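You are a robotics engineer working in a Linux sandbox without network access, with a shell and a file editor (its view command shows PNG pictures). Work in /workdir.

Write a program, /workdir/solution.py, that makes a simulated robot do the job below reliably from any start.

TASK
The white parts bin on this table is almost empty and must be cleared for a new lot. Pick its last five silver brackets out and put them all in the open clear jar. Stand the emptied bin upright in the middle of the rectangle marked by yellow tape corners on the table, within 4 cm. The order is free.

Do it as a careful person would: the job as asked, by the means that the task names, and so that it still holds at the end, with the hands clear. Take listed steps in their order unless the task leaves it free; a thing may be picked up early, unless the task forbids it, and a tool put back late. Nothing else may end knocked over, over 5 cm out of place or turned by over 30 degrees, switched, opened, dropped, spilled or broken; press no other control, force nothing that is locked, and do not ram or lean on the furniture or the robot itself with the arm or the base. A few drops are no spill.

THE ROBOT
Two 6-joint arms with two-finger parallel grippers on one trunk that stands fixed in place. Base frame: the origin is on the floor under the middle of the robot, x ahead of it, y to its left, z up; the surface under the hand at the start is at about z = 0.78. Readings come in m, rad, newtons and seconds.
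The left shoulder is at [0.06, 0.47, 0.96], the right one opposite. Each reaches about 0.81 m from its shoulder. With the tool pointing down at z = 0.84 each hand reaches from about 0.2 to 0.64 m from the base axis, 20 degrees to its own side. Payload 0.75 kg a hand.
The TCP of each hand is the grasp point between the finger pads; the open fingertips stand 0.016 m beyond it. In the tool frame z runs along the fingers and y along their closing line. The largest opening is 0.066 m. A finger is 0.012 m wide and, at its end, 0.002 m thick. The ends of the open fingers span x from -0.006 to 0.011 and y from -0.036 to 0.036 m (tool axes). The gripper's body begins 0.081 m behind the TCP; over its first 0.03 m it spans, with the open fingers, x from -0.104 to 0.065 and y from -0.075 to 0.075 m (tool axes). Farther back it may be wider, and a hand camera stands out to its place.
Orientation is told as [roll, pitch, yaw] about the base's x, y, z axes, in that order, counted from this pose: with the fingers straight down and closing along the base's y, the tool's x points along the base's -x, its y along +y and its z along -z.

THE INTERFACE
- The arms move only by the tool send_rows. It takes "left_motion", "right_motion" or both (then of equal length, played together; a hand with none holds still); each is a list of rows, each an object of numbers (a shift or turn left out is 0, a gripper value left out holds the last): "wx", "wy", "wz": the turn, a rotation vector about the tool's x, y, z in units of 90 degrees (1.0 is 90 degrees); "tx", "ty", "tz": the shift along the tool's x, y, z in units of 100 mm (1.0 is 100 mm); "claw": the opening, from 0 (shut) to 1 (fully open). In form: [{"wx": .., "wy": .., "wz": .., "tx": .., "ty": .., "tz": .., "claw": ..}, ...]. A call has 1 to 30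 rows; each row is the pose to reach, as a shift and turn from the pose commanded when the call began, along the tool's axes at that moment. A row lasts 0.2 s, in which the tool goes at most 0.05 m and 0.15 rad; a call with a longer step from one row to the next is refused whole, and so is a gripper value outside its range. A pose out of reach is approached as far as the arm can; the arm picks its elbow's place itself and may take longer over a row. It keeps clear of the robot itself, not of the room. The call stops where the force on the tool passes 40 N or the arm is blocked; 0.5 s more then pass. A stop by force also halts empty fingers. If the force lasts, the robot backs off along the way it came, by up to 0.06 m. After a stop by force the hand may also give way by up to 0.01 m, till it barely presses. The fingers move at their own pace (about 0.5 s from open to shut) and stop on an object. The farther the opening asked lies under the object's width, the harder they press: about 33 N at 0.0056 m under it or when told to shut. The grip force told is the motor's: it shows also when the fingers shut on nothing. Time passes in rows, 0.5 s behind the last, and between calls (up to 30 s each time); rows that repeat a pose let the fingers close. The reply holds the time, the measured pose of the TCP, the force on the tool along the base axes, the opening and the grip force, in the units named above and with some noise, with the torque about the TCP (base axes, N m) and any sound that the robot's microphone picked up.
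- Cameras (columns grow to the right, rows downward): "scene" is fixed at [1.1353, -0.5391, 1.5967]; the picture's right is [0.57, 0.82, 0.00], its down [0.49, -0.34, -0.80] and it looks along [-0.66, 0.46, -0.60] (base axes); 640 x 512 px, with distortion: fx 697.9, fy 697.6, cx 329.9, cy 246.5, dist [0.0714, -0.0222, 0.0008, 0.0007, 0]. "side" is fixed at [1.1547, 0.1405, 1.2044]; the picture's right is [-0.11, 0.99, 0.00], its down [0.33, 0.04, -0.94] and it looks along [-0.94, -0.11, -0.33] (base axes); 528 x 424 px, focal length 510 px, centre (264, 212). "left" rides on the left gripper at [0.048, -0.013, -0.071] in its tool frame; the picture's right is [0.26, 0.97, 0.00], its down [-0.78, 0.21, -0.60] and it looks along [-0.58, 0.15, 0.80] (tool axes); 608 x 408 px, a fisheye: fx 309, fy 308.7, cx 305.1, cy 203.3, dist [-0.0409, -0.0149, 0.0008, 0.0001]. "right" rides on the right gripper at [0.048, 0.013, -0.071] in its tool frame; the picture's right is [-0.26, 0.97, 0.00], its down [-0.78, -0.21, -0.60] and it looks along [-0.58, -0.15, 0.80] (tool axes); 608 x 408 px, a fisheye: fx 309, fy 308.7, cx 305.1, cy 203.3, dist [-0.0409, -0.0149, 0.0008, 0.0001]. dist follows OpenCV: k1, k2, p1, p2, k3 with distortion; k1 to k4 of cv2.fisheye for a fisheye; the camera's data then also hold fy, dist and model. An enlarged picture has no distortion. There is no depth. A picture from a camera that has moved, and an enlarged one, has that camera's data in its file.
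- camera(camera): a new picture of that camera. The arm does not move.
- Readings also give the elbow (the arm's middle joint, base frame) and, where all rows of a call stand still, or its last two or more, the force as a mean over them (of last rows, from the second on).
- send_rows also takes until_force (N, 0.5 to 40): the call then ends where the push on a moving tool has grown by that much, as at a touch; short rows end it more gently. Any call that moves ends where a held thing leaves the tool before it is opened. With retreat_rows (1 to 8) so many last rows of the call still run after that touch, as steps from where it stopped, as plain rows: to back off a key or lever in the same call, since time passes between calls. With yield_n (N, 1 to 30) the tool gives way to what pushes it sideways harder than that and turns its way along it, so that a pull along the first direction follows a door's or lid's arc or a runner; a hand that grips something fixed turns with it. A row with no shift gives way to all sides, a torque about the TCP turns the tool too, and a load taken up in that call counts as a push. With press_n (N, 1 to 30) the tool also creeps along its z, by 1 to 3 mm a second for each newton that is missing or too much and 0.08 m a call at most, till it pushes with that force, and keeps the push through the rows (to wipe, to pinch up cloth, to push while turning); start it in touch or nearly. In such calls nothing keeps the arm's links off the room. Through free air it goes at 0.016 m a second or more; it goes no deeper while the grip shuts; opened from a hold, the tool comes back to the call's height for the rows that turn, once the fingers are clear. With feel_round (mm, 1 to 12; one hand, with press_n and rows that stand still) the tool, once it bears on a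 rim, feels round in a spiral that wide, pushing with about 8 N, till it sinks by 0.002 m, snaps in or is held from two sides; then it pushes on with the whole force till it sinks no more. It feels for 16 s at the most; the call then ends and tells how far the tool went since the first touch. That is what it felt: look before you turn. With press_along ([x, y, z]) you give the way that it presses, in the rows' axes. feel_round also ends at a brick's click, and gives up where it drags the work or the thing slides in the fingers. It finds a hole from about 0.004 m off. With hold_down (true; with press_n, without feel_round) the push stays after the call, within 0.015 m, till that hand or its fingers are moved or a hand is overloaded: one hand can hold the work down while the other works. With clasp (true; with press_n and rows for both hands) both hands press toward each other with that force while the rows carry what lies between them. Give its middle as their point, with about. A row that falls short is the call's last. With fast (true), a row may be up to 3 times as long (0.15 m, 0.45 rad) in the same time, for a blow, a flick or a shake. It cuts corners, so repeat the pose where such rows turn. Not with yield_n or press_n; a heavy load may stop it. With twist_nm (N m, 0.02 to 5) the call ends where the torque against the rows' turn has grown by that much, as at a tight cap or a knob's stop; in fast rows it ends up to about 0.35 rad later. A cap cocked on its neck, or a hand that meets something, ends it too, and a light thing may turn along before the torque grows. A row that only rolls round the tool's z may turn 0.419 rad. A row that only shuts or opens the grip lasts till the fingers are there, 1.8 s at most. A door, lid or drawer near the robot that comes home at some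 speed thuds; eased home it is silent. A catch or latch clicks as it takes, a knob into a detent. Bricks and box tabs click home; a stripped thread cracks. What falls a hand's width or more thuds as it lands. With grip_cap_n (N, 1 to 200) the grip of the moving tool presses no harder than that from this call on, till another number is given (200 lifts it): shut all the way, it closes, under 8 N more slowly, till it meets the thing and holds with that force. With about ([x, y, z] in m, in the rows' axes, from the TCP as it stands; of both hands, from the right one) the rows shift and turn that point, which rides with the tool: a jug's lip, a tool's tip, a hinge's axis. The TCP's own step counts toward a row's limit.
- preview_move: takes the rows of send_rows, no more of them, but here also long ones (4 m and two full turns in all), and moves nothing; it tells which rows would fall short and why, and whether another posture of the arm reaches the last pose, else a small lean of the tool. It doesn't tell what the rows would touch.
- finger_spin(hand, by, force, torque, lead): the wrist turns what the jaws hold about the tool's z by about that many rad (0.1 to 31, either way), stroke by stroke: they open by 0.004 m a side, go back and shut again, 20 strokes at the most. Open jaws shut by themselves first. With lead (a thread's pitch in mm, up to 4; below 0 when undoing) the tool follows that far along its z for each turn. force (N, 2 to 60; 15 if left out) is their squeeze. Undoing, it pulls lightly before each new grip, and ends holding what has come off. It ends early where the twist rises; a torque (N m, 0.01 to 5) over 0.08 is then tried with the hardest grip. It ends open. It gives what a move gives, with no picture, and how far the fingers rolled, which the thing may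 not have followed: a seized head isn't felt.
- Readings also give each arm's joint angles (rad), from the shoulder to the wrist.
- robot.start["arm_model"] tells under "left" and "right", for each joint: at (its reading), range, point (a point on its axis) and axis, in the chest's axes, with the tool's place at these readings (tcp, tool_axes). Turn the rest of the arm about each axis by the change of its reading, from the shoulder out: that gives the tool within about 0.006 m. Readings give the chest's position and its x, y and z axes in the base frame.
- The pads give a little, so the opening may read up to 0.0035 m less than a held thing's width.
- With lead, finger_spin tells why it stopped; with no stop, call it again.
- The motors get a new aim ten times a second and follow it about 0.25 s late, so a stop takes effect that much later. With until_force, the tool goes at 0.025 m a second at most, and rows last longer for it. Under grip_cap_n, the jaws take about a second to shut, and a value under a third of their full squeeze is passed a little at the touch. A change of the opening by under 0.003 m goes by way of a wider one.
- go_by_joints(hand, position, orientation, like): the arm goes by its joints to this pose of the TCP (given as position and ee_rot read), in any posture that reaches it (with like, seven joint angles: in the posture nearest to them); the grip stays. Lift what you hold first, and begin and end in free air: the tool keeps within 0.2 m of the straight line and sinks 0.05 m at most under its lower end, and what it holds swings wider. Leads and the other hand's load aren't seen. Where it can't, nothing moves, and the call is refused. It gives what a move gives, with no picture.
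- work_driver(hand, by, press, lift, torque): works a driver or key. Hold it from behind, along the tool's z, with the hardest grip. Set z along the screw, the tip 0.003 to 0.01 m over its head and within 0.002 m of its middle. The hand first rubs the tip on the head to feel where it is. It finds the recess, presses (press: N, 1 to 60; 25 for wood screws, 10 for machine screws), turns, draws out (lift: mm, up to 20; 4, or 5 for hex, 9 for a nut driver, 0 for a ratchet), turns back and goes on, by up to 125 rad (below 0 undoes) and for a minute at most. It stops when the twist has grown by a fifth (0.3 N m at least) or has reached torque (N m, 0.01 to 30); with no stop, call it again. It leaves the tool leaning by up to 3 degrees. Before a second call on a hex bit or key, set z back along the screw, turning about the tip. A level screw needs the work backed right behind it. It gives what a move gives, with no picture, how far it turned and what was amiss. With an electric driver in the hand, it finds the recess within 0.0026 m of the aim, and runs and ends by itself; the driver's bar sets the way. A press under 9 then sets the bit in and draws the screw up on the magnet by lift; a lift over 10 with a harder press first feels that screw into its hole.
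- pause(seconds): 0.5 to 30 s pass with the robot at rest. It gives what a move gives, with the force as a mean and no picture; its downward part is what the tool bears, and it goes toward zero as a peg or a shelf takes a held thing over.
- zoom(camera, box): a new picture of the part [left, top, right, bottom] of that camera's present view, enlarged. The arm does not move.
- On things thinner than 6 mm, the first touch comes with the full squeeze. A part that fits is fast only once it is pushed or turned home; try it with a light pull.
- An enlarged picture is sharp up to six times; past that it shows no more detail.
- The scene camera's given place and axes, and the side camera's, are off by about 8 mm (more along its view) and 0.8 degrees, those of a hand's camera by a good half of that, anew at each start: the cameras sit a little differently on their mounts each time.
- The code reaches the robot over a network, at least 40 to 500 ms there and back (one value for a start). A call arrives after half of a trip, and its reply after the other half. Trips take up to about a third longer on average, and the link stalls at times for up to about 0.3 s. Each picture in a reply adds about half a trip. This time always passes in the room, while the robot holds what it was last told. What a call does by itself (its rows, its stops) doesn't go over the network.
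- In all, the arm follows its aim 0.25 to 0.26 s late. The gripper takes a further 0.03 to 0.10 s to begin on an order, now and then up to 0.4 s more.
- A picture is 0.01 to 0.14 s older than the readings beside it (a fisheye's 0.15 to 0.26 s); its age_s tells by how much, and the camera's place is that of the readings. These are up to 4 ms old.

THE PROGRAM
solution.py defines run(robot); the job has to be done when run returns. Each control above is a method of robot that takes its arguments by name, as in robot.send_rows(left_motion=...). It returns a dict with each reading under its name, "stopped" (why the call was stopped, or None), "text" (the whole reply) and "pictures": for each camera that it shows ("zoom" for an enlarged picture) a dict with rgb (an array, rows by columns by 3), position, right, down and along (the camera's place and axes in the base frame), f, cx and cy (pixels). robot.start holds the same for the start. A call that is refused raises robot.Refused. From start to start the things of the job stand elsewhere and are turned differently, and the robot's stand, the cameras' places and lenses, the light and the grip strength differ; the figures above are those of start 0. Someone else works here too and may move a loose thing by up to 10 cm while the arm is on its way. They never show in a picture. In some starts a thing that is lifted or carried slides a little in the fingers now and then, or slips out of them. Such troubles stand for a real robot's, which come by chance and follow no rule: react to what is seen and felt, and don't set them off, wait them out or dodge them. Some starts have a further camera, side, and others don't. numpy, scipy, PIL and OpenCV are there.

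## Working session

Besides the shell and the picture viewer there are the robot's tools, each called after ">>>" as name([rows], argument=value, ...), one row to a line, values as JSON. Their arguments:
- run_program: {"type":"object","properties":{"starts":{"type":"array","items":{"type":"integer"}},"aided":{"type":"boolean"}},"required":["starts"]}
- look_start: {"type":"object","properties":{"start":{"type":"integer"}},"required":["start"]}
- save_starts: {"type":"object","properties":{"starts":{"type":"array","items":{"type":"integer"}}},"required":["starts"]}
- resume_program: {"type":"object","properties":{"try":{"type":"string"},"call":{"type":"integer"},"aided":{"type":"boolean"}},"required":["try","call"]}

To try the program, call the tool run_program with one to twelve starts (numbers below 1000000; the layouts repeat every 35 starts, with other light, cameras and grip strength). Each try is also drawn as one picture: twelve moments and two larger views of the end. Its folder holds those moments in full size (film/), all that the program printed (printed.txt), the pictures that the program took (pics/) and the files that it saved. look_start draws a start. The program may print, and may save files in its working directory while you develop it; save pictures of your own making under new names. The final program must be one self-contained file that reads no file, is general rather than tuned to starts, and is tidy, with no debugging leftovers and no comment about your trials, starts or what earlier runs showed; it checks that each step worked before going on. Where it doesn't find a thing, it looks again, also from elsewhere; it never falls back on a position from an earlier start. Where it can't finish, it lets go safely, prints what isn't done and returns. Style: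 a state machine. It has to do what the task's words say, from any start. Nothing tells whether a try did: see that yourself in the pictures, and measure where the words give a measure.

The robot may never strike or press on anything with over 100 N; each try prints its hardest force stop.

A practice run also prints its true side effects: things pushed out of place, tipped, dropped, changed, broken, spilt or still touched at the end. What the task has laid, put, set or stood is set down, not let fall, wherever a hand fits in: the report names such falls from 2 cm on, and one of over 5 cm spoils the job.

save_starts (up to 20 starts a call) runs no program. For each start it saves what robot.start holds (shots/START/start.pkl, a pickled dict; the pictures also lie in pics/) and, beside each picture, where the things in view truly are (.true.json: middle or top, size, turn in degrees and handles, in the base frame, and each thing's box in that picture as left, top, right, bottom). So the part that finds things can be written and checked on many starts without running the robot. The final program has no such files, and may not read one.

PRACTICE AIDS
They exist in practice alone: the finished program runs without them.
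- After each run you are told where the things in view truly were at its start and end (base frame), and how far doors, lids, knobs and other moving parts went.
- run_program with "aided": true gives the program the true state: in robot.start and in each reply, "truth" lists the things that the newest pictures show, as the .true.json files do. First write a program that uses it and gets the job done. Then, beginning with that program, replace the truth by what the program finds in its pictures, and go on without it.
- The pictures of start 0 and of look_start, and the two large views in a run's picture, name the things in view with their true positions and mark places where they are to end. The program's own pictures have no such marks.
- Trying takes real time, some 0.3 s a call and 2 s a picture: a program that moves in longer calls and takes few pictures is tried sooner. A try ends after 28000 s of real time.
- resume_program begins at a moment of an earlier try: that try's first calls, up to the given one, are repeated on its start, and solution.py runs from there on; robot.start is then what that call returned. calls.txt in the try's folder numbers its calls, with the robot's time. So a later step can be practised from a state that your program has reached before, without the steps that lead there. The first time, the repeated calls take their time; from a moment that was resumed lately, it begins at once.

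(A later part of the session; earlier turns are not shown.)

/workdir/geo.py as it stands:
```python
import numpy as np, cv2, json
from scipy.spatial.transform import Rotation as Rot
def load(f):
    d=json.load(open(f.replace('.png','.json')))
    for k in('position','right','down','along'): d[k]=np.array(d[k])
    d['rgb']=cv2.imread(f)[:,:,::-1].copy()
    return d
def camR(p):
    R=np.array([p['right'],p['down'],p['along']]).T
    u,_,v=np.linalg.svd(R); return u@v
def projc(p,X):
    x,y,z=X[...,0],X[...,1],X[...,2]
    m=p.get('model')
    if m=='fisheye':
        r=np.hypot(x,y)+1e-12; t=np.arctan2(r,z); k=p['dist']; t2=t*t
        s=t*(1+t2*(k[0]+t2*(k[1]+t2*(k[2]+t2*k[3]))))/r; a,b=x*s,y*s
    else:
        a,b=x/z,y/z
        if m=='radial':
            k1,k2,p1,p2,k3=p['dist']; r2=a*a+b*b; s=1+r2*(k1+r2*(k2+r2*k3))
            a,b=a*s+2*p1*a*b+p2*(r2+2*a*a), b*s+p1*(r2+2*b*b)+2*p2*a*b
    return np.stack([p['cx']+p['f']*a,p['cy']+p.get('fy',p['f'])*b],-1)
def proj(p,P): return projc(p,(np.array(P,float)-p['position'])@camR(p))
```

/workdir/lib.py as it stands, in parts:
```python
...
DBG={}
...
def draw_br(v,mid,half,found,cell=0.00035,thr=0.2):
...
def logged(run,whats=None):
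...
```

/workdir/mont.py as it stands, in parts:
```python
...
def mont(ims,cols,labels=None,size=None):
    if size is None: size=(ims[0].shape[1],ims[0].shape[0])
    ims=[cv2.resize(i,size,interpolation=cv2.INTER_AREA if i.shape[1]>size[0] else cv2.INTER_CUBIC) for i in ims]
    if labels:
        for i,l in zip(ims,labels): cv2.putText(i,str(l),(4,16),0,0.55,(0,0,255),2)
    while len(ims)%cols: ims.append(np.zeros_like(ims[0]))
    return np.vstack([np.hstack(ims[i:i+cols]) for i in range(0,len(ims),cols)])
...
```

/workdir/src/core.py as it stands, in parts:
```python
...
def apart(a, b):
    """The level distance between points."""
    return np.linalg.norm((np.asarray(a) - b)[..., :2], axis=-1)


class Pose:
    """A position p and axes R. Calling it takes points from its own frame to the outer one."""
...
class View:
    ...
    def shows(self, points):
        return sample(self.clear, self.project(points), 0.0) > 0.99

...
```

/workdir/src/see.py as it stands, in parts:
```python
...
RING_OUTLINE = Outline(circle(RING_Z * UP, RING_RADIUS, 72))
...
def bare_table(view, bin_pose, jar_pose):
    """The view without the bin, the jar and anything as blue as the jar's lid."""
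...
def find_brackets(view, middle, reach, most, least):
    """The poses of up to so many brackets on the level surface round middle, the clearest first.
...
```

```bash
cd /workdir && cat > t16.py <<'E'
from lib import *
import re
ims=[];lab=[]
for s,stray in ((1,(0.454,-0.082)),(3,(0.444,-0.082)),(22,(0.45,-0.017))):
    run=f'runs/033_start{s}'; k=0; out=[]
    for v,e in logged(run,('table',)):
        if np.abs(e['arg'][:2]-stray).max()>0.055: continue
        B=Pose(*e['bin']); J=Pose(e['jar']); p=np.r_[stray,e['arg'][2]]
        bv=bare_table(v,B,J); DBG.pop('brackets',None); find_brackets(bv,p,0.012,1,0.0)
        sc,P=DBG['brackets'][0]; vis=bv.shows(p+np.mgrid[-0.012:0.013:0.004,-0.012:0.013:0.004,0.004:0.005].reshape(3,-1).T).mean()
        out.append(f"{e['n']}{e['side'][0]} vis{vis:.1f} sc{sc:.2f}")
        if k<5 and (len(out)%2): k+=1; ims.append(draw_br(v,p,0.07,DBG['brackets'],0.0005,0.1)); lab.append(f"{s}:{e['n']}{e['side'][0]}")
    print(s,out)
cv2.imwrite('v/a.png',mont.mont(ims,5,lab,size=(270,270)))
for s in (1,2,3,16,22,10,13):
    real=[];false=[]
    for l in open(f'runs/033_start{s}/trace.txt'):
        m=re.match(r'\s+grasp \[\s*(\S+)\s+(\S+)\s+(\S+?)\s*\] misses (\d).*true (.*)',l)
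        if m and float(m[3])<0.81: (real if len(m[5])>3 else false).append((round(float(m[1]),2),round(float(m[2]),2)))
    print(s,'real',real,'\n   false',sorted(collections.Counter(false).items()))
E
timeout 570 python3 t16.py
```

```text
1 ['413r vis0.5 sc0.23', '772r vis0.5 sc0.22']
3 ['159l vis0.6 sc0.21', '172l vis0.8 sc0.34', '220r vis0.0 sc0.02', '234r vis0.7 sc0.26', '470l vis0.7 sc0.20', '523r vis0.0 sc0.02', '536r vis0.6 sc0.25']
22 ['156l vis0.7 sc0.23', '175l vis0.5 sc0.14', '182l vis0.5 sc0.27', '246r vis0.0 sc0.00', '259r vis0.0 sc0.06', '266r vis0.0 sc0.05', '369l vis0.7 sc0.26', '388l vis0.9 sc0.44', '395l vis0.5 sc0.27', '429r vis0.0 sc0.00', '443r vis0.0 sc0.11', '450r vis0.0 sc0.08']
1 real [(0.41, -0.03), (0.41, -0.04), (0.41, -0.05), (0.41, -0.05)] 
   false [((0.2, 0.01), 1), ((0.21, 0.01), 3), ((0.24, -0.09), 2), ((0.24, -0.08), 1), ((0.24, -0.07), 4), ((0.24, -0.06), 3), ((0.24, -0.05), 1), ((0.24, -0.04), 2), ((0.24, -0.03), 4), ((0.24, -0.01), 5), ((0.24, -0.0), 5), ((0.24, 0.02), 8), ((0.24, 0.05), 1), ((0.24, 0.06), 3), ((0.24, 0.07), 1), ((0.24, 0.08), 4), ((0.24, 0.09), 1), ((0.25, -0.05), 1), ((0.25, -0.02), 1), ((0.25, -0.0), 3), ((0.25, 0.01), 1), ((0.25, 0.02), 2), ((0.25, 0.04), 4)]
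2 real [(0.37, -0.04), (0.37, -0.01)] 
   false [((0.19, 0.03), 4), ((0.23, 0.02), 1), ((0.23, 0.03), 1), ((0.24, 0.02), 2), ((0.25, -0.07), 1), ((0.25, -0.02), 1), ((0.25, -0.01), 4), ((0.25, 0.04), 1)]
3 real [(0.42, -0.13), (0.41, -0.13), (0.41, -0.13)] 
   false [((0.24, 0.01), 7), ((0.24, 0.03), 1), ((0.24, 0.04), 1), ((0.24, 0.05), 2), ((0.24, 0.06), 5), ((0.24, 0.07), 4), ((0.24, 0.08), 2), ((0.24, 0.09), 4), ((0.24, 0.1), 4), ((0.41, -0.13), 1), ((0.55, -0.1), 1)]
16 real [(0.47, -0.04)] 
   false []
22 real [] 
   false [((0.23, -0.03), 1), ((0.24, 0.0), 1), ((0.24, 0.06), 1), ((0.24, 0.07), 1), ((0.24, 0.1), 1), ((0.25, 0.03), 1), ((0.25, 0.04), 1)]
10 real [(0.56, 0.11), (0.56, 0.1), (0.45, 0.01), (0.45, 0.01)] 
   false [((0.23, -0.03), 1), ((0.23, 0.01), 1), ((0.24, -0.06), 1), ((0.24, -0.02), 1), ((0.24, -0.01), 1), ((0.24, -0.0), 2), ((0.25, -0.08), 1), ((0.25, -0.06), 1), ((0.25, -0.05), 2), ((0.25, -0.04), 1), ((0.25, -0.02), 1)]
13 real [(0.47, -0.04), (0.47, -0.04), (0.47, -0.04), (0.47, -0.04), (0.47, -0.06), (0.46, -0.02)] 
   false [((0.24, 0.07), 1), ((0.42, -0.12), 1)]
```

View /workdir/v/a.png

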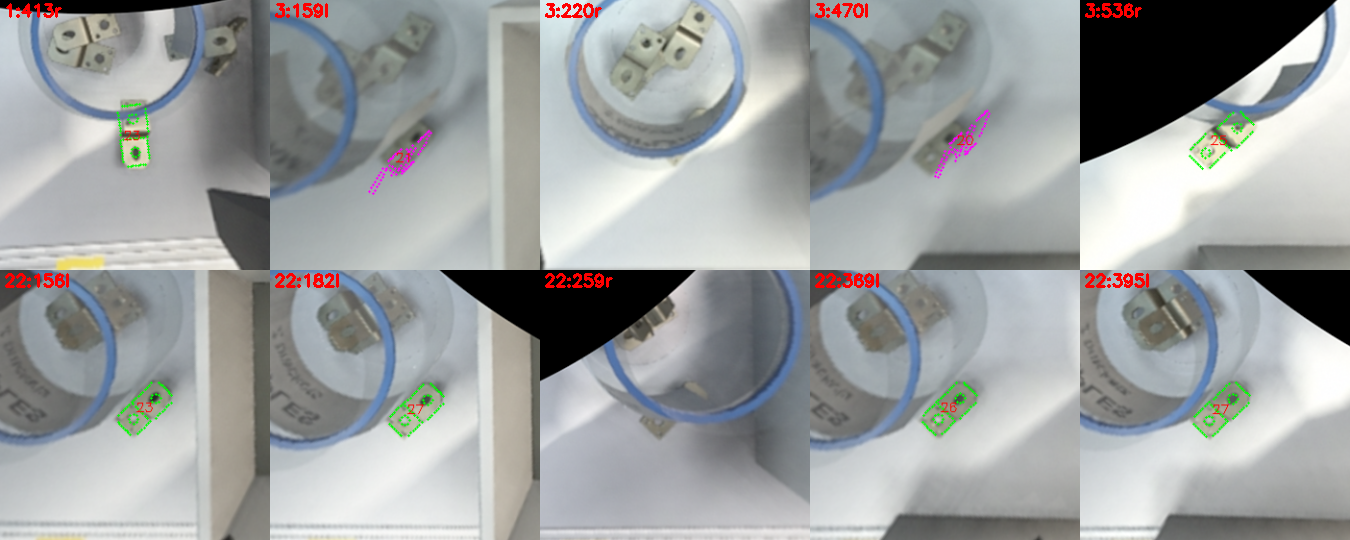

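```bash
cd /workdir && cat > t17.py <<'E'
from lib import *
rows=[]; ims=[]
for s in (1,2,3,22,10,13):
    for v,e in logged(f'runs/033_start{s}',('table',)):
        J=[t['centre'] for t in e['truth'] if t['name']=='sample jar']
        if J: rows.append((s,e['n'],v.shows(Pose(e['jar'])(RING_OUTLINE.points)).mean(),1000*apart(J[0],e['jar'])))
        if s==3 and len(ims)<2 and e['arg'][0]<0.29: ims.append(draw_br(v,e['arg'],0.12,[],0.0007))
R=np.array(rows)
for lo,hi in ((0,0.01),(0.01,0.5),(0.5,0.8),(0.8,0.95),(0.95,1.01)):
    m=(R[:,2]>=lo)&(R[:,2]<hi); print('ring shown',lo,hi,'n',m.sum(),'error mm median/95%/max',np.percentile(R[m,3],[50,95,100]).round(1) if m.any() else '')
print(R[(R[:,0]==3)&(R[:,1]>515)&(R[:,1]<570)].round(2))
cv2.imwrite('v/a.png',mont.mont(ims,2))
E
timeout 570 python3 t17.py; sed 's/np.float[0-9]*//g' runs/033_start3/trace.txt | awk '/^[0-9]/{n=$1} n>=534 && n<=550' | cut -c1-240
```

```text
ring shown 0 0.01 n 129 error mm median/95%/max [ 4.5 10.7 20.4]
ring shown 0.01 0.5 n 94 error mm median/95%/max [ 4.8  9.7 20.4]
ring shown 0.5 0.8 n 179 error mm median/95%/max [ 4.3 11.1 20.4]
ring shown 0.8 0.95 n 38 error mm median/95%/max [ 6.  11.1 19.6]
ring shown 0.95 1.01 n 93 error mm median/95%/max [ 4.7 10.  11.4]
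[[  3.   521.     0.56   7.83]
 [  3.   523.     1.     7.1 ]
 [  3.   525.     0.01   7.1 ]
 [  3.   527.     1.     9.64]
 [  3.   530.     0.     9.64]
 [  3.   532.     1.     7.89]
 [  3.   534.     0.35   7.29]
 [  3.   536.     0.35   5.45]
 [  3.   538.     0.74   5.85]
 [  3.   545.     0.83   5.6 ]
 [  3.   551.     0.79   6.52]
 [  3.   554.     0.26   6.52]
 [  3.   556.     0.44   6.42]
 [  3.   558.     0.     6.42]
 [  3.   560.     0.29   6.32]
 [  3.   563.     0.76  10.55]
 [  3.   569.     0.68  10.52]]
534 search_table t 980.0 right hand [0.3239 0.0417 0.9054] w 0.0656 g 0.0 F 9
   table [(0.25, [0.4463, -0.0777], 128, 0.9)] 
536 search_table t 984.4 right hand [ 0.4726 -0.1007  0.9098] w 0.0656 g 0.1 F 9
536 search_table t 984.4 right hand [ 0.4726 -0.1007  0.9098] w 0.0656 g 0.1 F 0
   table [(0.31, [0.4146, -0.1283], -150, 0.0), (0.15, [0.4216, -0.1381], -150, 0.0)] 
538 approach t 988.1 right hand [ 0.4019 -0.1579  0.8991] w 0.0656 g 0.0 F 19
   grasp [ 0.4146 -0.1283  0.7866] misses 0 slant -1.57 axis [-0.15  0.26 -0.96] opening 0.043 room [27.3, 5.3] true [([0.406, -0.105, 0.788], 140.0, 180)]
   hover [(0.26, [0.4118, -0.1262], 53, 0.9)] 
541 note_miss t 997.1 right hand [ 0.4172 -0.1268  0.828 ] w 0.0428 g 0.0 F 9
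543 search_table t 1001.0 right hand [ 0.413  -0.1284  0.9128] w 0.0428 g 0.1 F 10
   table [(0.3, [0.4132, -0.129], 30, 0.0), (0.19, [0.423, -0.1388], -158, 0.0)] 
545 approach t 1005.5 right hand [ 0.4038 -0.1574  0.9137] w 0.0659 g 0.0 F 8
   grasp [ 0.4132 -0.129   0.7866] misses 1 slant -0.8 axis [-0.14  0.04 -0.99] opening 0.033 room [13.7, -1.9] true []
   hover [(0.22, [0.4055, -0.1262], -15, 0.0)] 
547 note_miss t 1011.5 right hand [ 0.432  -0.1237  0.8599] w 0.0333 g 0.1 F 38
549 search_table t 1015.5 right hand [ 0.4295 -0.1238  0.9236] w 0.0338 g 0.1 F 22
   table [(0.26, [0.4125, -0.1157], -142, 0.0)] 
```

View /workdir/v/a.png

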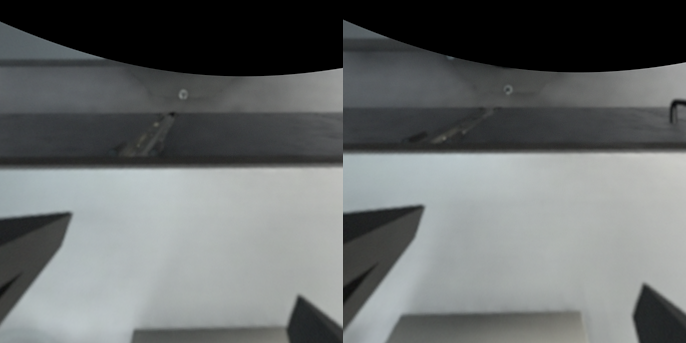

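```bash
cd /workdir && ls && md5sum solution.py final_v1.py && ls src && cat final.sh build.sh && wc -l src/* solution.py
```

```text
__pycache__
build.sh
final.sh
final_v1.py
fitfinger.py
fitfinger2.py
fitshape.py
geo.py
hook_data.py
hook_full.py
hook_moved.py
hook_right.py
hook_slant.py
hook_slip.py
lib.py
lib0.py
mont.py
mounts.pkl
pics
probe1.py
probe2.py
probe3.py
probe4.py
probe5.py
probe6.py
probe7.py
probe8.py
runs
shots
solution.py
src
src_v1
src_v2
src_v3
start0
t1.py
t10.py
t11.py
t12.py
t13.py
t14.py
t15.py
t16.py
t17.py
t2.py
t3.py
t4.py
t5.py
t6.py
t7.py
t8.py
t9.py
tab.py
v
102266da86b541c12d5d4fc7875037aa  solution.py
102266da86b541c12d5d4fc7875037aa  final_v1.py
arm.py
arm0.py
core.py
core0.py
dev.py
job.py
see.py
cd /workdir && cat src/core.py src/see.py src/arm.py src/job.py | grep -v '^ *TRACE(\|^ *DBG' > solution.py && python3 -m py_compile solution.py
cd /workdir && cat src/core.py src/see.py src/arm.py src/job.py src/dev.py $1 > solution.py && python3 -m py_compile solution.py
   176 src/arm.py
    59 src/arm0.py
   313 src/core.py
   170 src/core0.py
    60 src/dev.py
   476 src/job.py
   203 src/see.py
  1150 solution.py
  2607 total
```

```bash
cd /workdir && cat src/job.py
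```

```text
# Planning

Grasp = collections.namedtuple("Grasp", "bracket surface pose opening")
Leg = collections.namedtuple("Leg", "start end opening")


def clear_of_bin(points, pose):
    local = pose.inverse()(points)
    side, z = np.abs(local[:, :2]), local[:, 2:]
    share = np.clip((z - BIN_FLOOR) / (BIN_HEIGHT - BIN_FLOOR), 0, 1)
    inside = 0.9 * (BIN_FLOOR_HALF + share * (BIN_MOUTH_HALF - BIN_FLOOR_HALF) - side).min(1)
    return np.max([inside, (side - BIN_HALF).max(1), z[:, 0] - BIN_HEIGHT], axis=0)


def clear_of_jar(points, pose):
    radius, z = apart(points, pose.p), points[:, 2] - pose.p[2]
    outer = np.where(z < RING_Z - 0.004, JAR_RADIUS, RING_RADIUS + 0.002)
    return np.max([radius - outer, JAR_MOUTH - radius, z - JAR_HEIGHT], axis=0)


def clear_of_bracket(points, pose):
    return (np.abs(pose.inverse()(points)) - BRACKET_HALF).max(1)


def spots_round(points):
    """Places from which to search the table round these points, the nearest and latest first."""
    shifts = sorted(itertools.product((0, -0.08, 0.08, -0.16, 0.16), repeat=2), key=np.linalg.norm)
    spots = [points[-1]]
    for shift, point in itertools.product(shifts[:-4], points[::-1]):
        spot = point + np.r_[shift, 0]
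        if apart(spots, spot).min() > 0.045 and apart(spot, WORK_MIDDLE) < 0.2:
            spots.append(spot)
    return spots


def bin_route(start, tape, jar, jams):
    """Corners of the best way for the bin past the jar, in legs that run nearly along the tape's axes."""
    begin, obstacle = tape.inverse()(start)[:2], tape.inverse()(jar)[:2]
    goal = np.array([-BIN_SHORT, 0.0])

    def route(shifts):
        corners = list(begin + np.cumsum([(0, 0)] + [shift for shift in shifts if abs(shift.sum()) > 0.012], axis=0))
        rest = goal - corners[-1]
        limit = np.where(np.abs(rest) < np.abs(rest).max(), 0.2 * np.abs(rest).max(), np.inf)
        return np.array(corners + [corners[-1] + np.clip(rest, -limit, limit)])

    def gap(points):
        return np.linalg.norm(np.maximum(np.abs(obstacle - points) - BIN_HALF, 0), axis=-1).min()

    def cost(corners):
        total = 10 * max(0.0, apart(corners[-1], goal) - 0.006)
        for a, b in zip(corners, corners[1:]):
            x, y = b - a
            across = abs(y) > abs(x)
            total += 0.05 + apart(a, b) + 0.1 * (y > 0 if across else x < 0)
            total += 40 * max(0.0, min(JAR_RADIUS + 0.006, gap(begin)) - gap(np.linspace(a, b, 20)))
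            if across:
                total += 1.5 * max(0.0, a[0] + BIN_LANE) + 20 * max(0.0, a[0] + BIN_SHORT + 0.012 * jams)
        return total

    x, y = np.eye(2)
    aheads, asides = np.r_[0, -BIN_LANE - begin[0] - np.arange(0, 0.2, 0.01)], np.arange(-10, 11) * 0.02
    routes = [route(shifts) for ahead, aside in itertools.product(aheads, np.r_[asides, -begin[1]])
              for shifts in ((ahead * x, aside * y), (aside * y, ahead * x))]
    return [tape(np.r_[corner, 0]) for corner in min(routes, key=cost)]


# The job

class Job:
    """The state machine. Each state is a method that returns the next state.

    The agenda holds the chores and their arms. Its later entries serve only for what is left undone.
    """

    def __init__(self, robot):
        self.robot = robot
        self.arm, self.idle = Arm(robot, "left"), Arm(robot, "right")
        self.agenda = 2 * [(self.choose_bracket, "left"), (self.choose_bracket, "right"), (self.plan_push, "left")]
        self.chore, self.visits = None, collections.Counter()
        self.camera_shifts = {name: np.zeros(3) for name in ("scene", "side") if name in robot.start["pictures"]}
        self.table = TABLE_Z
        self.bin = self.jar = self.tape = self.grasp = self.leg = None
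        self.in_jar, self.bin_empty, self.jams = 0, False, 0
        self.misses, self.losses, self.spots = [], [], []

    def run(self):
        state = self.next_chore
        while state:
            self.visits[state] += 1
            TRACE(self, state)
            state = state()

    @property
    def missing(self):
        return max(0, BRACKET_COUNT - self.in_jar)

    @property
    def bin_placed(self):
        return bool(self.tape) and apart(self.bin.p, self.tape.p) < BIN_ALLOWED - 0.005

    # Looking

    def on_table(self, point):
        return np.array([point[0], point[1], self.table])

    def is_raised(self, surface):
        return surface > self.table + 0.01

    def fixed_view(self, name):
        return View(self.robot.camera(camera=name)["pictures"][name]).moved(Pose(self.camera_shifts[name]))

    def fixed_views(self):
        return map(self.fixed_view, self.camera_shifts)

    def all_views(self):
        """Views of the workplace from the fixed cameras, then from the empty hand."""
        self.arm.park()
        yield from self.fixed_views()
        yield from filter(None, (self.arm.look_at(self.on_table(WORK_MIDDLE[:2] + shift), 0.33)
                                 for shift in ((0, 0), (-0.07, 0.1), (0.1, 0), (-0.07, -0.1))))

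    def find(self, finder, views):
        return next(filter(None, (finder(view, self.on_table(WORK_MIDDLE), WORK_REACH) for view in views)), None)

    def look_into_bin(self):
        """Views of the bin from several sides, each levelled by the bin itself. They follow it if it was moved."""
        for distance, swing in ((0.225, 0), (0.25, 0.6), (0.24, 0), (0.29, -0.6)):
            expected = self.bin
            view = self.arm.look_at(expected(BIN_FLOOR * UP), distance, swing)
            found = view and find_bin(view, self.on_table(expected.p), 0.13)
            if not found:
                self.bin = self.find(find_bin, self.all_views()) or expected
                continue
            levelling = turn(np.cross(found.R[:, 2], UP))
            change = turned_about(view.hand.p, levelling)
            self.arm.correct(levelling)
            self.bin = change @ found
            self.table = self.bin.p[2]
            if apart(self.bin.p, expected.p) < 0.045:
                yield view.moved(change)

    # Planning the hand's poses

    def misses_at(self, bracket):
        return [grasp for grasp in self.misses if apart(grasp.bracket.p, bracket.p) < 0.012]

    def room_for(self, points, others):
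        """How far points of the hand keep from bin and jar, and from these and the other brackets.

        The higher points need more room, as the hand's lean is not known exactly.
        """
        margin = 0.05 * (points[:, 2] - points[:, 2].min())
        room = (np.minimum(clear_of_bin(points, self.bin), clear_of_jar(points, self.jar)) - margin).min()
        return room, min([room] + [clear_of_bracket(points, other).min() + 0.001 for other in others])

    def plan_grasp(self, bracket, others, surface):
        """The easiest grasp that leaves room for the hand, or None. After a miss it goes another way and deeper."""
        best, lowest, misses = None, np.inf, self.misses_at(bracket)
        in_bin = self.is_raised(surface)
        bottom = surface + (0.001 if in_bin and not misses else -0.001)
        length, width = 2 * BRACKET_HALF[0], 2 * BRACKET_HALF[2 if abs(bracket.R[2, 1]) > 0.5 else 1]
        choices = itertools.product(GRASP_SLANTS, (0, np.pi), GRASP_PITCHES, GRASP_ROLLS, (0.009, 0.006))
        for slant, flip, pitch, roll, gap in choices:
            heading = bracket.yaw + slant
            opening = gap + min(length, (width + 0.014 * abs(np.sin(slant))) / np.cos(slant))
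            repeats = sum(abs(wrapped(miss.pose.yaw - heading, np.pi)) < 0.25 for miss in misses)
            effort = GRASP_SLANTS[slant] + 0.6 * repeats + 2 * roll ** 2 + 30 * (0.009 - gap)
            if effort >= lowest or opening * abs(roll) > 0.006:
                continue
            axes, points = leaning(heading + flip, pitch, roll), hand_points(opening)
            centred = Pose(bracket.p, axes).at_height(bottom - 0.006 * abs(roll) - (points @ axes[2]).min())
            effort += self.arm.strain(centred.at_height(TRAVEL_Z - 0.03))
            for along, aside in itertools.product((0, -0.005, 0.005), (0, -0.0015, 0.0015)):
                cost = effort + 30 * abs(along) + 60 * abs(aside)
                if cost < lowest:
                    pose = centred + turn(heading * UP) @ [along, aside, 0]
                    room, free = self.room_for(pose(points), others)
                    cost += 100 * max(0.0, 0.003 - free)
                    if cost < lowest and room > (-0.006 if in_bin else -0.002):
                        best, lowest = Grasp(bracket, surface, pose, opening), cost
        return best

    def plan_any_grasp(self, brackets, surface):
        """A grasp of the bracket that was missed least often, or None."""
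        def misses(bracket):
            return len(self.misses_at(bracket))

        grasps = (self.plan_grasp(bracket, [other for other in brackets if other is not bracket], surface)
                  for bracket in sorted(brackets, key=misses) if misses(bracket) < MOST_MISSES)
        return next(filter(None, grasps), None)

    def in_mouth(self, axes):
        """The pose with these axes that has the fingertips in the jar's mouth, or at it if they are wide apart."""
        depth = 0.005 if self.arm.opening < 0.021 else -0.001
        return Pose(self.jar(JAR_HEIGHT * UP) + 0.007 * axes[:, 2] * [1, 1, 0] - depth * UP, axes)

    def plan_release(self):
        """The easiest pose in the jar's mouth, or None where the jar is out of reach."""
        def strain(pose):
            return self.arm.strain(pose + 0.025 * UP)

        heading = self.arm.bearing(self.jar.p)
        best = min((self.in_mouth(leaning(heading, pitch)) for pitch in np.arange(0.1, 0.8, 0.04)), key=strain)
        return best if strain(best) < np.inf else None

    def plan_leg(self, begin, finish):
        """Where the fingertips start and end to slide the bin from begin to finish, or None.

        They push on its outside to move it ahead or to the right, and else draw it from the inside.
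        """
        shift = (finish - begin) @ self.tape.R
        axis = np.abs(shift).argmax()
        way, heading = np.sign(shift[axis]) * self.tape.R[:, axis], self.tape.yaw - axis * np.pi / 2
        span = np.abs(way @ self.bin.R)[:2]
        if way @ turn(heading * UP)[:, 0] > 0:
            openings, height = (FULL_OPENING, 0.04), 0.032
            start, end = begin - way * (span @ BIN_HALF + 0.022), finish - way * (BIN_HALF[span.argmax()] + 0.004)
        else:
            openings, height = (0.04,), BIN_FLOOR + 0.012
            start, end = begin, finish + way * (BIN_FLOOR_HALF[span.argmax()] - 0.006)
        start, end = self.on_table(start) + height * UP, self.on_table(end) + height * UP
        best, lowest = None, np.inf
        for opening, pitch, roll in itertools.product(openings, (0.28, 0.42, 0.55, 0.7), np.arange(-6, 7) * 0.075):
            poses = [Pose(point, leaning(heading, pitch, roll)) for point in np.linspace(start, end, 6)]
            room = min(clear_of_jar(pose(hand_points(opening)), self.jar).min() for pose in poses)
            cost = (max(self.arm.strain(pose + 0.03 * UP) for pose in poses) + 100 * max(0.0, 0.008 - room)
                    + 20 * (FULL_OPENING - opening) + 2 * max(0.0, 0.42 - pitch))
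            if cost < lowest and room > 0.002:
                best, lowest = Leg(poses[0], poses[-1], opening), cost
        return best

    # States that begin and end the chores

    def next_chore(self):
        """Takes up the next chore that is still open, with the arm that it names."""
        while self.agenda:
            self.chore, side = self.agenda.pop(0)
            done = self.bin_placed if self.chore == self.plan_push else self.bin_empty and not self.missing
            if not done:
                if side != self.arm.side:
                    self.arm, self.idle = self.idle, self.arm
                self.visits.clear()
                self.misses, self.jams = [], 0
                return self.prepare
        return self.finish

    def prepare(self):
        """Clears the other arm away and calibrates the working hand's camera."""
        self.idle.park()
        self.arm.calibrate()
        return self.survey

    def survey(self):
        """Finds bin, jar and tape, and brings the fixed cameras to agree with the hand's on the bin."""
        if self.visits[self.survey] > 5:
            return self.next_chore
        self.bin = self.find(find_bin, self.all_views()) or self.bin
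        view = self.bin and next(self.look_into_bin(), None)
        if not view:
            return self.survey
        self.arm.park()
        seen = {name: find_bin(self.fixed_view(name), self.bin.p, 0.06) for name in self.camera_shifts}
        seen = {name: pose for name, pose in seen.items() if pose and apart(pose.p, self.bin.p) < 0.04}
        if seen:
            twist = np.mean([wrapped(pose.yaw - self.bin.yaw, np.pi / 2) for pose in seen.values()])
            twisting = turn(np.clip(twist, -0.15, 0.15) * UP)
            self.arm.correct(twisting)
            self.bin = turned_about(view.hand.p, twisting) @ self.bin
        elif self.visits[self.survey] == 1:
            return self.survey
        for name, pose in seen.items():
            self.camera_shifts[name] += self.bin.p - pose.p
        self.losses = self.losses or [self.bin.p]
        self.spots = spots_round(self.losses)
        self.jar = self.find(find_jar, self.all_views())
        tape = self.chore == self.plan_push and self.find(find_tape, self.all_views())
        if tape:
            self.tape = Pose(tape.p, turn(wrapped(tape.yaw, np.pi / 2) * UP))
        return self.chore if self.jar and (self.tape or self.chore != self.plan_push) else self.survey

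    def finish(self):
        """Takes the hand clear and tells what is left undone."""
        self.arm.park()
        if self.missing:
            print(f"Not done: only {self.in_jar} of {BRACKET_COUNT} brackets are known to be in the jar.")
        if not self.bin_empty:
            print("Not done: the bin was not seen to be empty.")
        if not self.bin_placed:
            print("Not done: the bin was not seen to stand between the tape marks.")
        return None

    # States that bring a bracket into the jar

    def choose_bracket(self):
        """Looks into the bin. While brackets are missing it looks from several sides, and on the rim too."""
        if not self.plan_release():
            return self.next_chore
        view = None
        for view in self.look_into_bin():
            floor = self.bin(BIN_FLOOR * UP)
            found = find_brackets(view, floor, 0.042, BRACKET_COUNT, BRACKET_MAYBE if self.missing else BRACKET_SURE)
            TRACE(self, 'brackets', view, floor)
            self.bin_empty, self.grasp = not found, self.plan_any_grasp(found, floor[2])
            if self.missing and not self.grasp:
                self.grasp = self.plan_any_grasp(find_on_rim(view, self.bin), self.table + BIN_HEIGHT)
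                TRACE(self, 'rim', view, self.bin(BIN_HEIGHT * UP))
            if self.grasp:
                return self.approach
            if not self.missing:
                return self.next_chore
        return self.search_table if view else self.survey

    def search_table(self):
        """Looks for lost brackets, from where they left the fingers outward."""
        if not self.spots:
            return self.next_chore
        spot = self.on_table(self.spots[0])
        view = self.arm.look_at(spot, 0.225)
        if view:
            self.jar = find_jar(view, self.on_table(self.jar.p), 0.03) or self.jar
            found = find_brackets(bare_table(view, self.bin, self.jar), spot, 0.055, 3, BRACKET_MAYBE)
            TRACE(self, 'table', view, spot)
            near = [bracket for bracket in found if apart(self.losses, bracket.p).min() < 0.2]
            self.grasp = self.plan_any_grasp(near, self.table)
            if self.grasp:
                return self.approach
        self.spots.pop(0)
        return self.search_table

    def approach(self):
        """Hovers just over the bracket and measures it once more. A faint one is tried if it keeps turning up."""
        if self.visits[self.approach] > 30:
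            return self.next_chore
        bracket, surface, pose, opening = self.grasp
        if not self.arm.travel(pose + 0.04 * UP, opening):
            return self.note_miss
        view, spot, misses = self.arm.look(), np.r_[bracket.p[:2], surface], len(self.misses_at(bracket))
        found = find_brackets(view, spot, 0.009, 1, BRACKET_MAYBE if misses else BRACKET_SURE)
        TRACE(self, 'hover', view, spot)
        if found and abs(wrapped(found[0].yaw - bracket.yaw, np.pi)) < 0.3:
            self.grasp = self.grasp._replace(pose=pose + (found[0].p - bracket.p) * [1, 1, 0])
        elif misses < 2:
            return self.note_miss
        return self.pick

    def pick(self):
        """Goes down round the bracket, shuts the fingers and lifts it."""
        arm, pose = self.arm, self.grasp.pose
        slack = 0.006 if self.is_raised(self.grasp.surface) else 0.009
        down = arm.descend(pose + 0.014 * UP, 0.002, 0.008) and arm.descend(pose, 0.0012, slack)
        TRACE(self, 'down')
        if not down:
            return self.note_miss
        arm.grip(0)
        if not arm.holds:
            arm.grip(self.grasp.opening)
            return self.note_miss
        arm.rise(step=0.02)
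        self.visits[self.carry] = self.visits[self.release] = 0
        return self.carry if arm.holds else self.note_loss

    def carry(self):
        """Brings the bracket over the jar and measures the jar's mouth from there."""
        arm, pose = self.arm, self.plan_release()
        if not pose or self.visits[self.carry] > 6:
            return self.put_back
        hover = pose + 0.03 * UP
        arrived = arm.settle(hover, 0.003, 2) if apart(arm.hand.p, hover.p) < 0.03 else arm.travel(hover)
        if not arm.holds:
            return self.note_loss
        if not arrived:
            return self.carry
        view = arm.look()
        found = find_jar(view, self.on_table(self.jar.p), 0.05)
        TRACE(self, 'jar', view, found)
        self.jar = found or self.find(find_jar, self.fixed_views())
        if not self.jar:
            return self.put_back
        return self.release if found and apart(self.jar.p, arm.hand.p) < 0.018 else self.carry

    def lower_to(self, height):
        """Sinks to this height over the place of release. Tells whether the camera shows the hand there."""
        arm, axes = self.arm, self.arm.command.R
        if not arm.descend(self.in_mouth(axes) + height * UP, 0.003, 0.008):
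            return False
        view = arm.look()
        found = find_jar(view, self.jar.p, 0.02)
        TRACE(self, 'jar', view, found)
        if found:
            self.jar = found.at_height(self.jar.p[2])
        elif self.visits[self.release] == 1:
            return False
        TRACE(self, 'mouth', self.in_mouth(axes) + height * UP)
        return apart(arm.hand.p, self.in_mouth(axes).p) < 0.007

    def release(self):
        """Opens the fingers once they are in the jar's mouth with the bracket still between them."""
        arm = self.arm
        inside = self.lower_to(0.016) and self.lower_to(0.0) and arm.holds
        if inside:
            arm.grip(arm.opening + 0.005)
            self.in_jar += 1
        arm.withdraw(0.004 * turn(arm.bearing(arm.hand.p) * UP)[:, 0])
        return self.choose_bracket if inside else self.carry

    def put_back(self):
        """Sets the bracket down where it was picked, as the jar is lost from sight or out of reach."""
        arm, pose = self.arm, self.grasp.pose
        arm.travel(pose + 0.04 * UP)
        arm.settle(pose + 0.002 * UP, 0.002)
        arm.grip(self.grasp.opening)
        self.misses.append(self.grasp)
        return self.survey

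    def note_miss(self):
        """Leaves a bracket that was not caught, to look at it anew."""
        self.arm.withdraw(0.0)
        self.misses.append(self.grasp)
        return self.choose_bracket if self.is_raised(self.grasp.surface) else self.search_table

    def note_loss(self):
        """Marks where a bracket left the fingers, for the search."""
        self.losses.append(self.arm.hand.p)
        self.spots = spots_round(self.losses)
        return self.choose_bracket

    # States that slide the bin onto the tape marks

    def plan_push(self):
        """Looks where the bin stands, and plans the next leg of its way."""
        found = self.find(find_bin, self.all_views())
        if not found:
            return self.survey
        self.bin = found
        stuck = self.jams > 2 or self.visits[self.plan_push] > 10
        if apart(self.bin.p, self.tape.p) < BIN_NEAR or stuck or (self.jams and self.bin_placed):
            return self.next_chore
        self.jar = self.find(find_jar, self.fixed_views()) or self.jar
        route = bin_route(self.bin.p, self.tape, self.jar.p, self.jams)
        TRACE(self, 'route', route)
        self.leg = self.plan_leg(*route[:2])
        return self.push if self.leg else self.next_chore

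    def bin_unmoved(self):
        for view in itertools.chain([self.arm.look()], self.fixed_views()):
            found = find_bin(view, self.on_table(self.bin.p), 0.03)
            TRACE(self, 'handbin', view, found)
            if found and apart(found.p, self.bin.p) < 0.015:
                return True
        return False

    def push(self):
        """Sets two fingertips against one wall of the bin and slides it one leg."""
        arm, (start, end, opening) = self.arm, self.leg
        way = unit(end.p - start.p)
        if not (arm.travel(start.at_height(self.table + BIN_HEIGHT + 0.03), opening) and self.bin_unmoved()):
            return self.plan_push
        if not arm.descend(start, 0.004, 0.012):
            return self.survey
        left = (end.p - arm.hand.p) @ way
        while left > 0.003:
            free = arm.settle(end + -way * max(0.0, left - 0.04), 0.0, 1, step=0.008)
            before, left = left, (end.p - arm.hand.p) @ way
            TRACE(self, 'pushed', left)
            if not free or before - left < 0.3 * min(before, 0.04):
                self.jams += left > 0.01
                break
        arm.withdraw(-0.03 * way)
        return self.plan_push


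def run(robot):
    Job(robot).run()
```

```bash
cd /workdir && cat src/core.py
```

```text
"""Empties the parts bin into the jar and moves the bin onto the tape marks.

The joint readings are some millimetres and degrees off, so every target is measured with a hand
camera against the fingertips. Things are found by matching models of their outlines. The bin's
tapered walls squeeze out of a pinch, so it is slid along the table with two fingertips.
"""
import collections
import copy
import itertools

import cv2
import numpy as np
from scipy.ndimage import map_coordinates
from scipy.spatial.transform import Rotation

# The workplace and the things of the job, in metres.
TABLE_Z = 0.78
WORK_MIDDLE, WORK_REACH = np.array([0.45, 0.0, TABLE_Z]), 0.27
BRACKET_COUNT = 5
BRACKET_HALF = np.array([0.017, 0.007, 0.0045])
BIN_HALF = np.array([0.060, 0.0635])
BIN_MOUTH_HALF = np.array([0.0545, 0.0582])
BIN_FLOOR_HALF = np.array([0.0417, 0.0455])
BIN_HEIGHT, BIN_FLOOR = 0.066, 0.040
JAR_RADIUS, JAR_MOUTH, JAR_HEIGHT = 0.038, 0.027, 0.083
RING_RADIUS, RING_Z = 0.0305, 0.069
TAPE_HALF = np.array([0.056, 0.095])

# The robot. TIP is the point between the fingertips, from the TCP; WRIST is counted from TIP.
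FULL_OPENING = 0.066
TIP = np.array([0.0028, 0.0, 0.016])
WRIST = np.array([-0.0028, 0.0, -0.216])
TOOL_DOWN = np.diag([-1.0, 1.0, -1.0])
UP = np.array([0.0, 0.0, 1.0])
UPPER_ARM, FOREARM = 0.306, 0.297
TRAVEL_Z = TABLE_Z + 0.145

# Fixtures stand right behind the tape marks. So the bin is aimed BIN_SHORT before their middle,
# and it starts across them BIN_LANE before it.
BIN_SHORT, BIN_LANE, BIN_NEAR, BIN_ALLOWED = 0.010, 0.026, 0.024, 0.04

# The scores from which a match with a bracket is worth a closer look, and from which it is believed.
BRACKET_MAYBE, BRACKET_SURE = 0.26, 0.33

# A grasp goes across a bracket, aslant or from end to end: these angles, with what each one costs.
GRASP_SLANTS = {0.0: 0.0, 0.4: 0.2, -0.4: 0.2, np.pi / 2: 0.35, 0.8: 0.5, -0.8: 0.5}
GRASP_PITCHES, GRASP_ROLLS = (0, 0.1, -0.15, 0.2, 0.3, 0.45, 0.6), (0, -0.12, 0.12, -0.25, 0.25, -0.38, 0.38)
MOST_MISSES = 4


# Geometry

def turn(vector):
    return Rotation.from_rotvec(vector).as_matrix()


def turn_between(a, b):
    return Rotation.from_matrix(b @ a.T).as_rotvec()


def unit(v):
    return v / (np.linalg.norm(v, axis=-1, keepdims=True) + 1e-12)


def wrapped(angle, period=2 * np.pi):
    return (angle + period / 2) % period - period / 2


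def apart(a, b):
    """The level distance between points."""
    return np.linalg.norm((np.asarray(a) - b)[..., :2], axis=-1)


class Pose:
    """A position p and axes R. Calling it takes points from its own frame to the outer one."""

    def __init__(self, position, axes=np.eye(3)):
        self.p, self.R = np.array(position, float), np.array(axes, float)

    def __call__(self, points):
        return np.asarray(points) @ self.R.T + self.p

    def __matmul__(self, other):
        return Pose(self(other.p), self.R @ other.R)

    def __add__(self, shift):
        return Pose(self.p + shift, self.R)

    def inverse(self):
        return Pose(-self.R.T @ self.p, self.R.T)

    def nudged(self, step):
        return Pose(self.p + step[:3], turn(step[3:]) @ self.R)

    def at_height(self, z):
        return Pose([self.p[0], self.p[1], z], self.R)

    @property
    def yaw(self):
        return np.arctan2(self.R[1, 0], self.R[0, 0])


def turned_about(point, axes):
    return Pose(point - axes @ point, axes)


class Outline:
    """Points on a thing's edges, the way each edge runs, and the way to its brighter side."""

    def __init__(self, *parts):
        self.points, self.along, self.across = (np.vstack(column) for column in zip(*parts))


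def line(start, end, across, count):
    start, end = np.array(start, float), np.array(end, float)
    return np.linspace(start, end, count), np.tile(unit(end - start), (count, 1)), np.tile(across, (count, 1))


def circle(middle, radius, count):
    angles = np.arange(count) * 2 * np.pi / count
    outward = np.c_[np.cos(angles), np.sin(angles), np.zeros(count)]
    return middle + radius * outward, np.cross(UP, outward), outward


def rectangle(half, z, count):
    (a, b), k = half, 0.92
    return ([line((s * a, -k * b, z), (s * a, k * b, z), (s, 0, 0), count) for s in (-1, 1)]
            + [line((-k * a, s * b, z), (k * a, s * b, z), (0, s, 0), count) for s in (-1, 1)])


# Pictures

def sample(image, pixels, outside=np.nan):
    return map_coordinates(image, [pixels[..., 1], pixels[..., 0]], order=1, cval=outside)


class View:
    """A picture with its camera. clear marks the pixels that the robot's own hand doesn't hide."""

    def __init__(self, picture):
        self.lens, self.rgb = picture, picture["rgb"].astype(np.float32)
        axes = np.array([picture["right"], picture["down"], picture["along"]]).T
        self.pose = Pose(picture["position"], Rotation.from_matrix(axes).as_matrix())
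        self.shading = np.log(cv2.GaussianBlur(self.rgb.mean(2), (0, 0), 0.8) + 25)
        self.clear = np.ones(self.shading.shape, np.float32)
        self.hand = None

    def project(self, points):
        local = (np.asarray(points) - self.pose.p) @ self.pose.R
        x, y, z = local[..., 0], local[..., 1], local[..., 2]
        lens = self.lens
        if lens.get("model") == "fisheye":
            r = np.hypot(x, y) + 1e-12
            angle = np.minimum(np.arctan2(r, z), 1.5)
            scale = angle * np.polyval([*lens["dist"][::-1], 1], angle ** 2) / r
            a, b = x * scale, y * scale
        else:
            a, b = x / np.maximum(z, 1e-3), y / np.maximum(z, 1e-3)
            if "dist" in lens:
                k1, k2, p1, p2, k3 = lens["dist"]
                r2 = np.minimum(a * a + b * b, 1.5)
                scale = np.polyval([k3, k2, k1, 1], r2)
                a, b = (a * scale + 2 * p1 * a * b + p2 * (r2 + 2 * a * a),
                        b * scale + p1 * (r2 + 2 * b * b) + 2 * p2 * a * b)
        return np.stack([lens["cx"] + lens["f"] * a, lens["cy"] + lens.get("fy", lens["f"]) * b], -1)

    def shows(self, points):
        return sample(self.clear, self.project(points), 0.0) > 0.99

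    def pixel_size(self, point):
        return np.linalg.norm(point - self.pose.p) / self.lens["f"]

    def moved(self, change):
        other = copy.copy(self)
        other.pose = change @ self.pose
        other.hand = self.hand and change @ self.hand
        return other

    def without(self, points):
        """The view with the hull of these points hidden."""
        other = copy.copy(self)
        other.clear = self.clear.copy()
        cv2.fillConvexPoly(other.clear, cv2.convexHull(self.project(points).round().astype(np.int32)), 0.0)
        return other

    def tint(self, weights, width):
        """How much more of a colour the streaks under width pixels have than their surroundings."""
        rgb = cv2.GaussianBlur(self.rgb, (0, 0), 0.7)
        colour = rgb @ np.float32(weights) / (rgb.mean(2) + 40)
        size = int(width) | 1
        return cv2.morphologyEx(colour, cv2.MORPH_TOPHAT, cv2.getStructuringElement(cv2.MORPH_ELLIPSE, (size, size)))


class Search:
    """Slides shapes over a square of the table and scores them on the picture as seen from above.

    response turns the picture, mapped onto a level plane, into the field that the shapes sum up.
    """

    def __init__(self, view, image, response, middle, reach, size, cell):
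        self.view, self.response, self.middle, self.cell = view, response, middle, cell
        self.image = cv2.GaussianBlur(image, (0, 0), max(0.3, 0.4 * cell / view.pixel_size(middle)))
        self.steps, self.margin = int(reach / cell), int(size / cell) + 2
        self.fields = {}
        self.best = np.full((2 * self.steps + 1,) * 2, -1.0, np.float32)
        self.winner = np.zeros(self.best.shape, int)
        self.shapes = []

    def field(self, level):
        if level not in self.fields:
            n = self.steps + self.margin
            grid = np.mgrid[-n:n + 1, -n:n + 1, level:level + 1][..., 0].transpose(1, 2, 0)
            pixels = self.view.project(self.middle + grid * [self.cell, self.cell, 0.001]).astype(np.float32)
            patch = cv2.remap(self.image, pixels, None, cv2.INTER_LINEAR, borderMode=cv2.BORDER_REPLICATE)
            clear = cv2.remap(self.view.clear, pixels, None, cv2.INTER_LINEAR) > 0.99
            self.fields[level] = self.response(patch, clear)
        return self.fields[level]

    def score(self, points, weights):
        """The mean of the field under these points, counted from the square's middle, at every place."""
        total, n = 0, len(self.best)
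        for (i, j), level, weight in zip(np.rint(points[:, :2] / self.cell).astype(int) + self.margin,
                                         np.rint(points[:, 2] * 500).astype(int) * 2, weights.tolist()):
            total += weight * self.field(level)[i:i + n, j:j + n]
        return total.real / len(points)

    def add(self, pose, score):
        self.winner[score > self.best] = len(self.shapes)
        self.best = np.maximum(self.best, score)
        self.shapes.append(pose)

    def edge_score(self, pose, outline, visible, order):
        """Order 1 asks for edges that are brighter on the outline's side, order 2 for any edges."""
        along, across = outline.along[visible] @ pose.R.T, outline.across[visible] @ pose.R.T
        sight = self.view.pose.p - self.middle
        along = along - along[:, 2:] * sight / sight[2]
        normals = along[:, 1] - 1j * along[:, 0]
        normals *= np.where(normals.real * across[:, 0] + normals.imag * across[:, 1] < 0, -1, 1)
        return self.score(pose(outline.points[visible]), np.conj(normals / (abs(normals) + 1e-9)) ** order)

    def peaks(self, count, spacing):
        best = self.best.copy()
        cells = np.indices(best.shape).transpose(1, 2, 0)
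        for _ in range(count):
            top = np.unravel_index(best.argmax(), best.shape)
            shift = np.r_[(np.array(top) - self.steps) * self.cell, 0]
            yield float(best[top]), self.shapes[self.winner[top]] + self.middle + shift
            best[apart(cells, top) * self.cell < spacing] = -1


def edge_response(order, faint, blur):
    def response(patch, clear):
        gx, gy = np.gradient(patch)
        slope = np.hypot(gx, gy) + 1e-9
        field = ((gx + 1j * gy) / slope) ** order * clear * slope / (slope + faint)
        return cv2.GaussianBlur(field.real, (0, 0), blur) + 1j * cv2.GaussianBlur(field.imag, (0, 0), blur)
    return response


def colour_response(full, slack):
    def response(patch, clear):
        field = cv2.dilate(np.clip(patch / full, 0, 1) * clear, np.ones((slack, slack), np.uint8))
        field = cv2.GaussianBlur(field, (0, 0), 1.0)
        return field - cv2.blur(field, (6 * slack + 1,) * 2)
    return response


def edge_normals(view, outline, pose):
    pixels = view.project(pose(outline.points))
    along = view.project(pose(outline.points + 1e-4 * outline.along)) - pixels
    across = view.project(pose(outline.points + 1e-4 * outline.across)) - pixels
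    normals = unit(along[:, ::-1] * [-1, 1])
    return pixels, normals * np.sign((normals * across).sum(1))[:, None]


def fit_outline(view, image, outline, guess, spread, reaches, visible=None, ridge=False, least=0.03):
    """Pulls an outline onto the image's edges or ridges, looking so many pixels far in each round.

    spread is how far the guess may be off in its six freedoms. Gives the pose, which points lie on
    an edge, and which points the picture can show at all.
    """
    pose, spread = guess, np.array(spread, float)
    for reach in reaches:
        pixels, normals = edge_normals(view, outline, pose)
        offsets = np.arange(-reach - 1, reach + 1.01, 0.25)
        probes = pixels[:, None] + offsets[:, None] * normals[:, None]
        profile = sample(image, probes)
        signal = np.nan_to_num(profile[:, 4:-4] if ridge else profile[:, 8:] - profile[:, :-8])
        signal *= sample(view.clear, probes[:, 4:-4], 0.0) > 0.99
        offsets = offsets[4:-4]
        best = (signal * (1 - 0.5 * (offsets / reach) ** 2)).argmax(1)
        near = np.abs(offsets - offsets[best][:, None]) <= (reach if ridge else 1.25)
        peak = (signal * near).max(1)
        mass = np.maximum(signal * near - (0.5 if ridge else 0.7) * peak[:, None], 0) + 1e-9
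        targets = pixels + ((mass * offsets).sum(1) / mass.sum(1))[:, None] * normals
        seen = view.shows(pose(outline.points)) & (visible(pose) if visible else True)
        weights = seen * (peak > least) * np.clip(peak / (3 * least), 0, 1)

        def misses(at):
            return ((view.project(at(outline.points)) - targets) * normals).sum(1)

        for _ in range(4):
            miss = misses(pose)
            slope = np.array([misses(pose.nudged(1e-5 * e)) - miss for e in np.eye(6)]).T / 1e-5
            w = weights / (1 + (miss / (0.25 * reach)) ** 2)
            drift = np.r_[pose.p - guess.p, turn_between(guess.R, pose.R)]
            pose = pose.nudged(-np.linalg.solve(slope.T @ (w[:, None] * slope) + np.diag(spread ** -2),
                                                slope.T @ (w * miss) + drift / spread ** 2))
    good = (weights > 0) & (np.abs(misses(pose)) < (2.0 if ridge else 1.2))
    if not ridge:
        along = normals[:, ::-1] * [-1, 1]
        good &= np.abs(sample(image, targets + along, 0.0) - sample(image, targets - along, 0.0)) < 0.35 * peak
    return pose, good, seen
```

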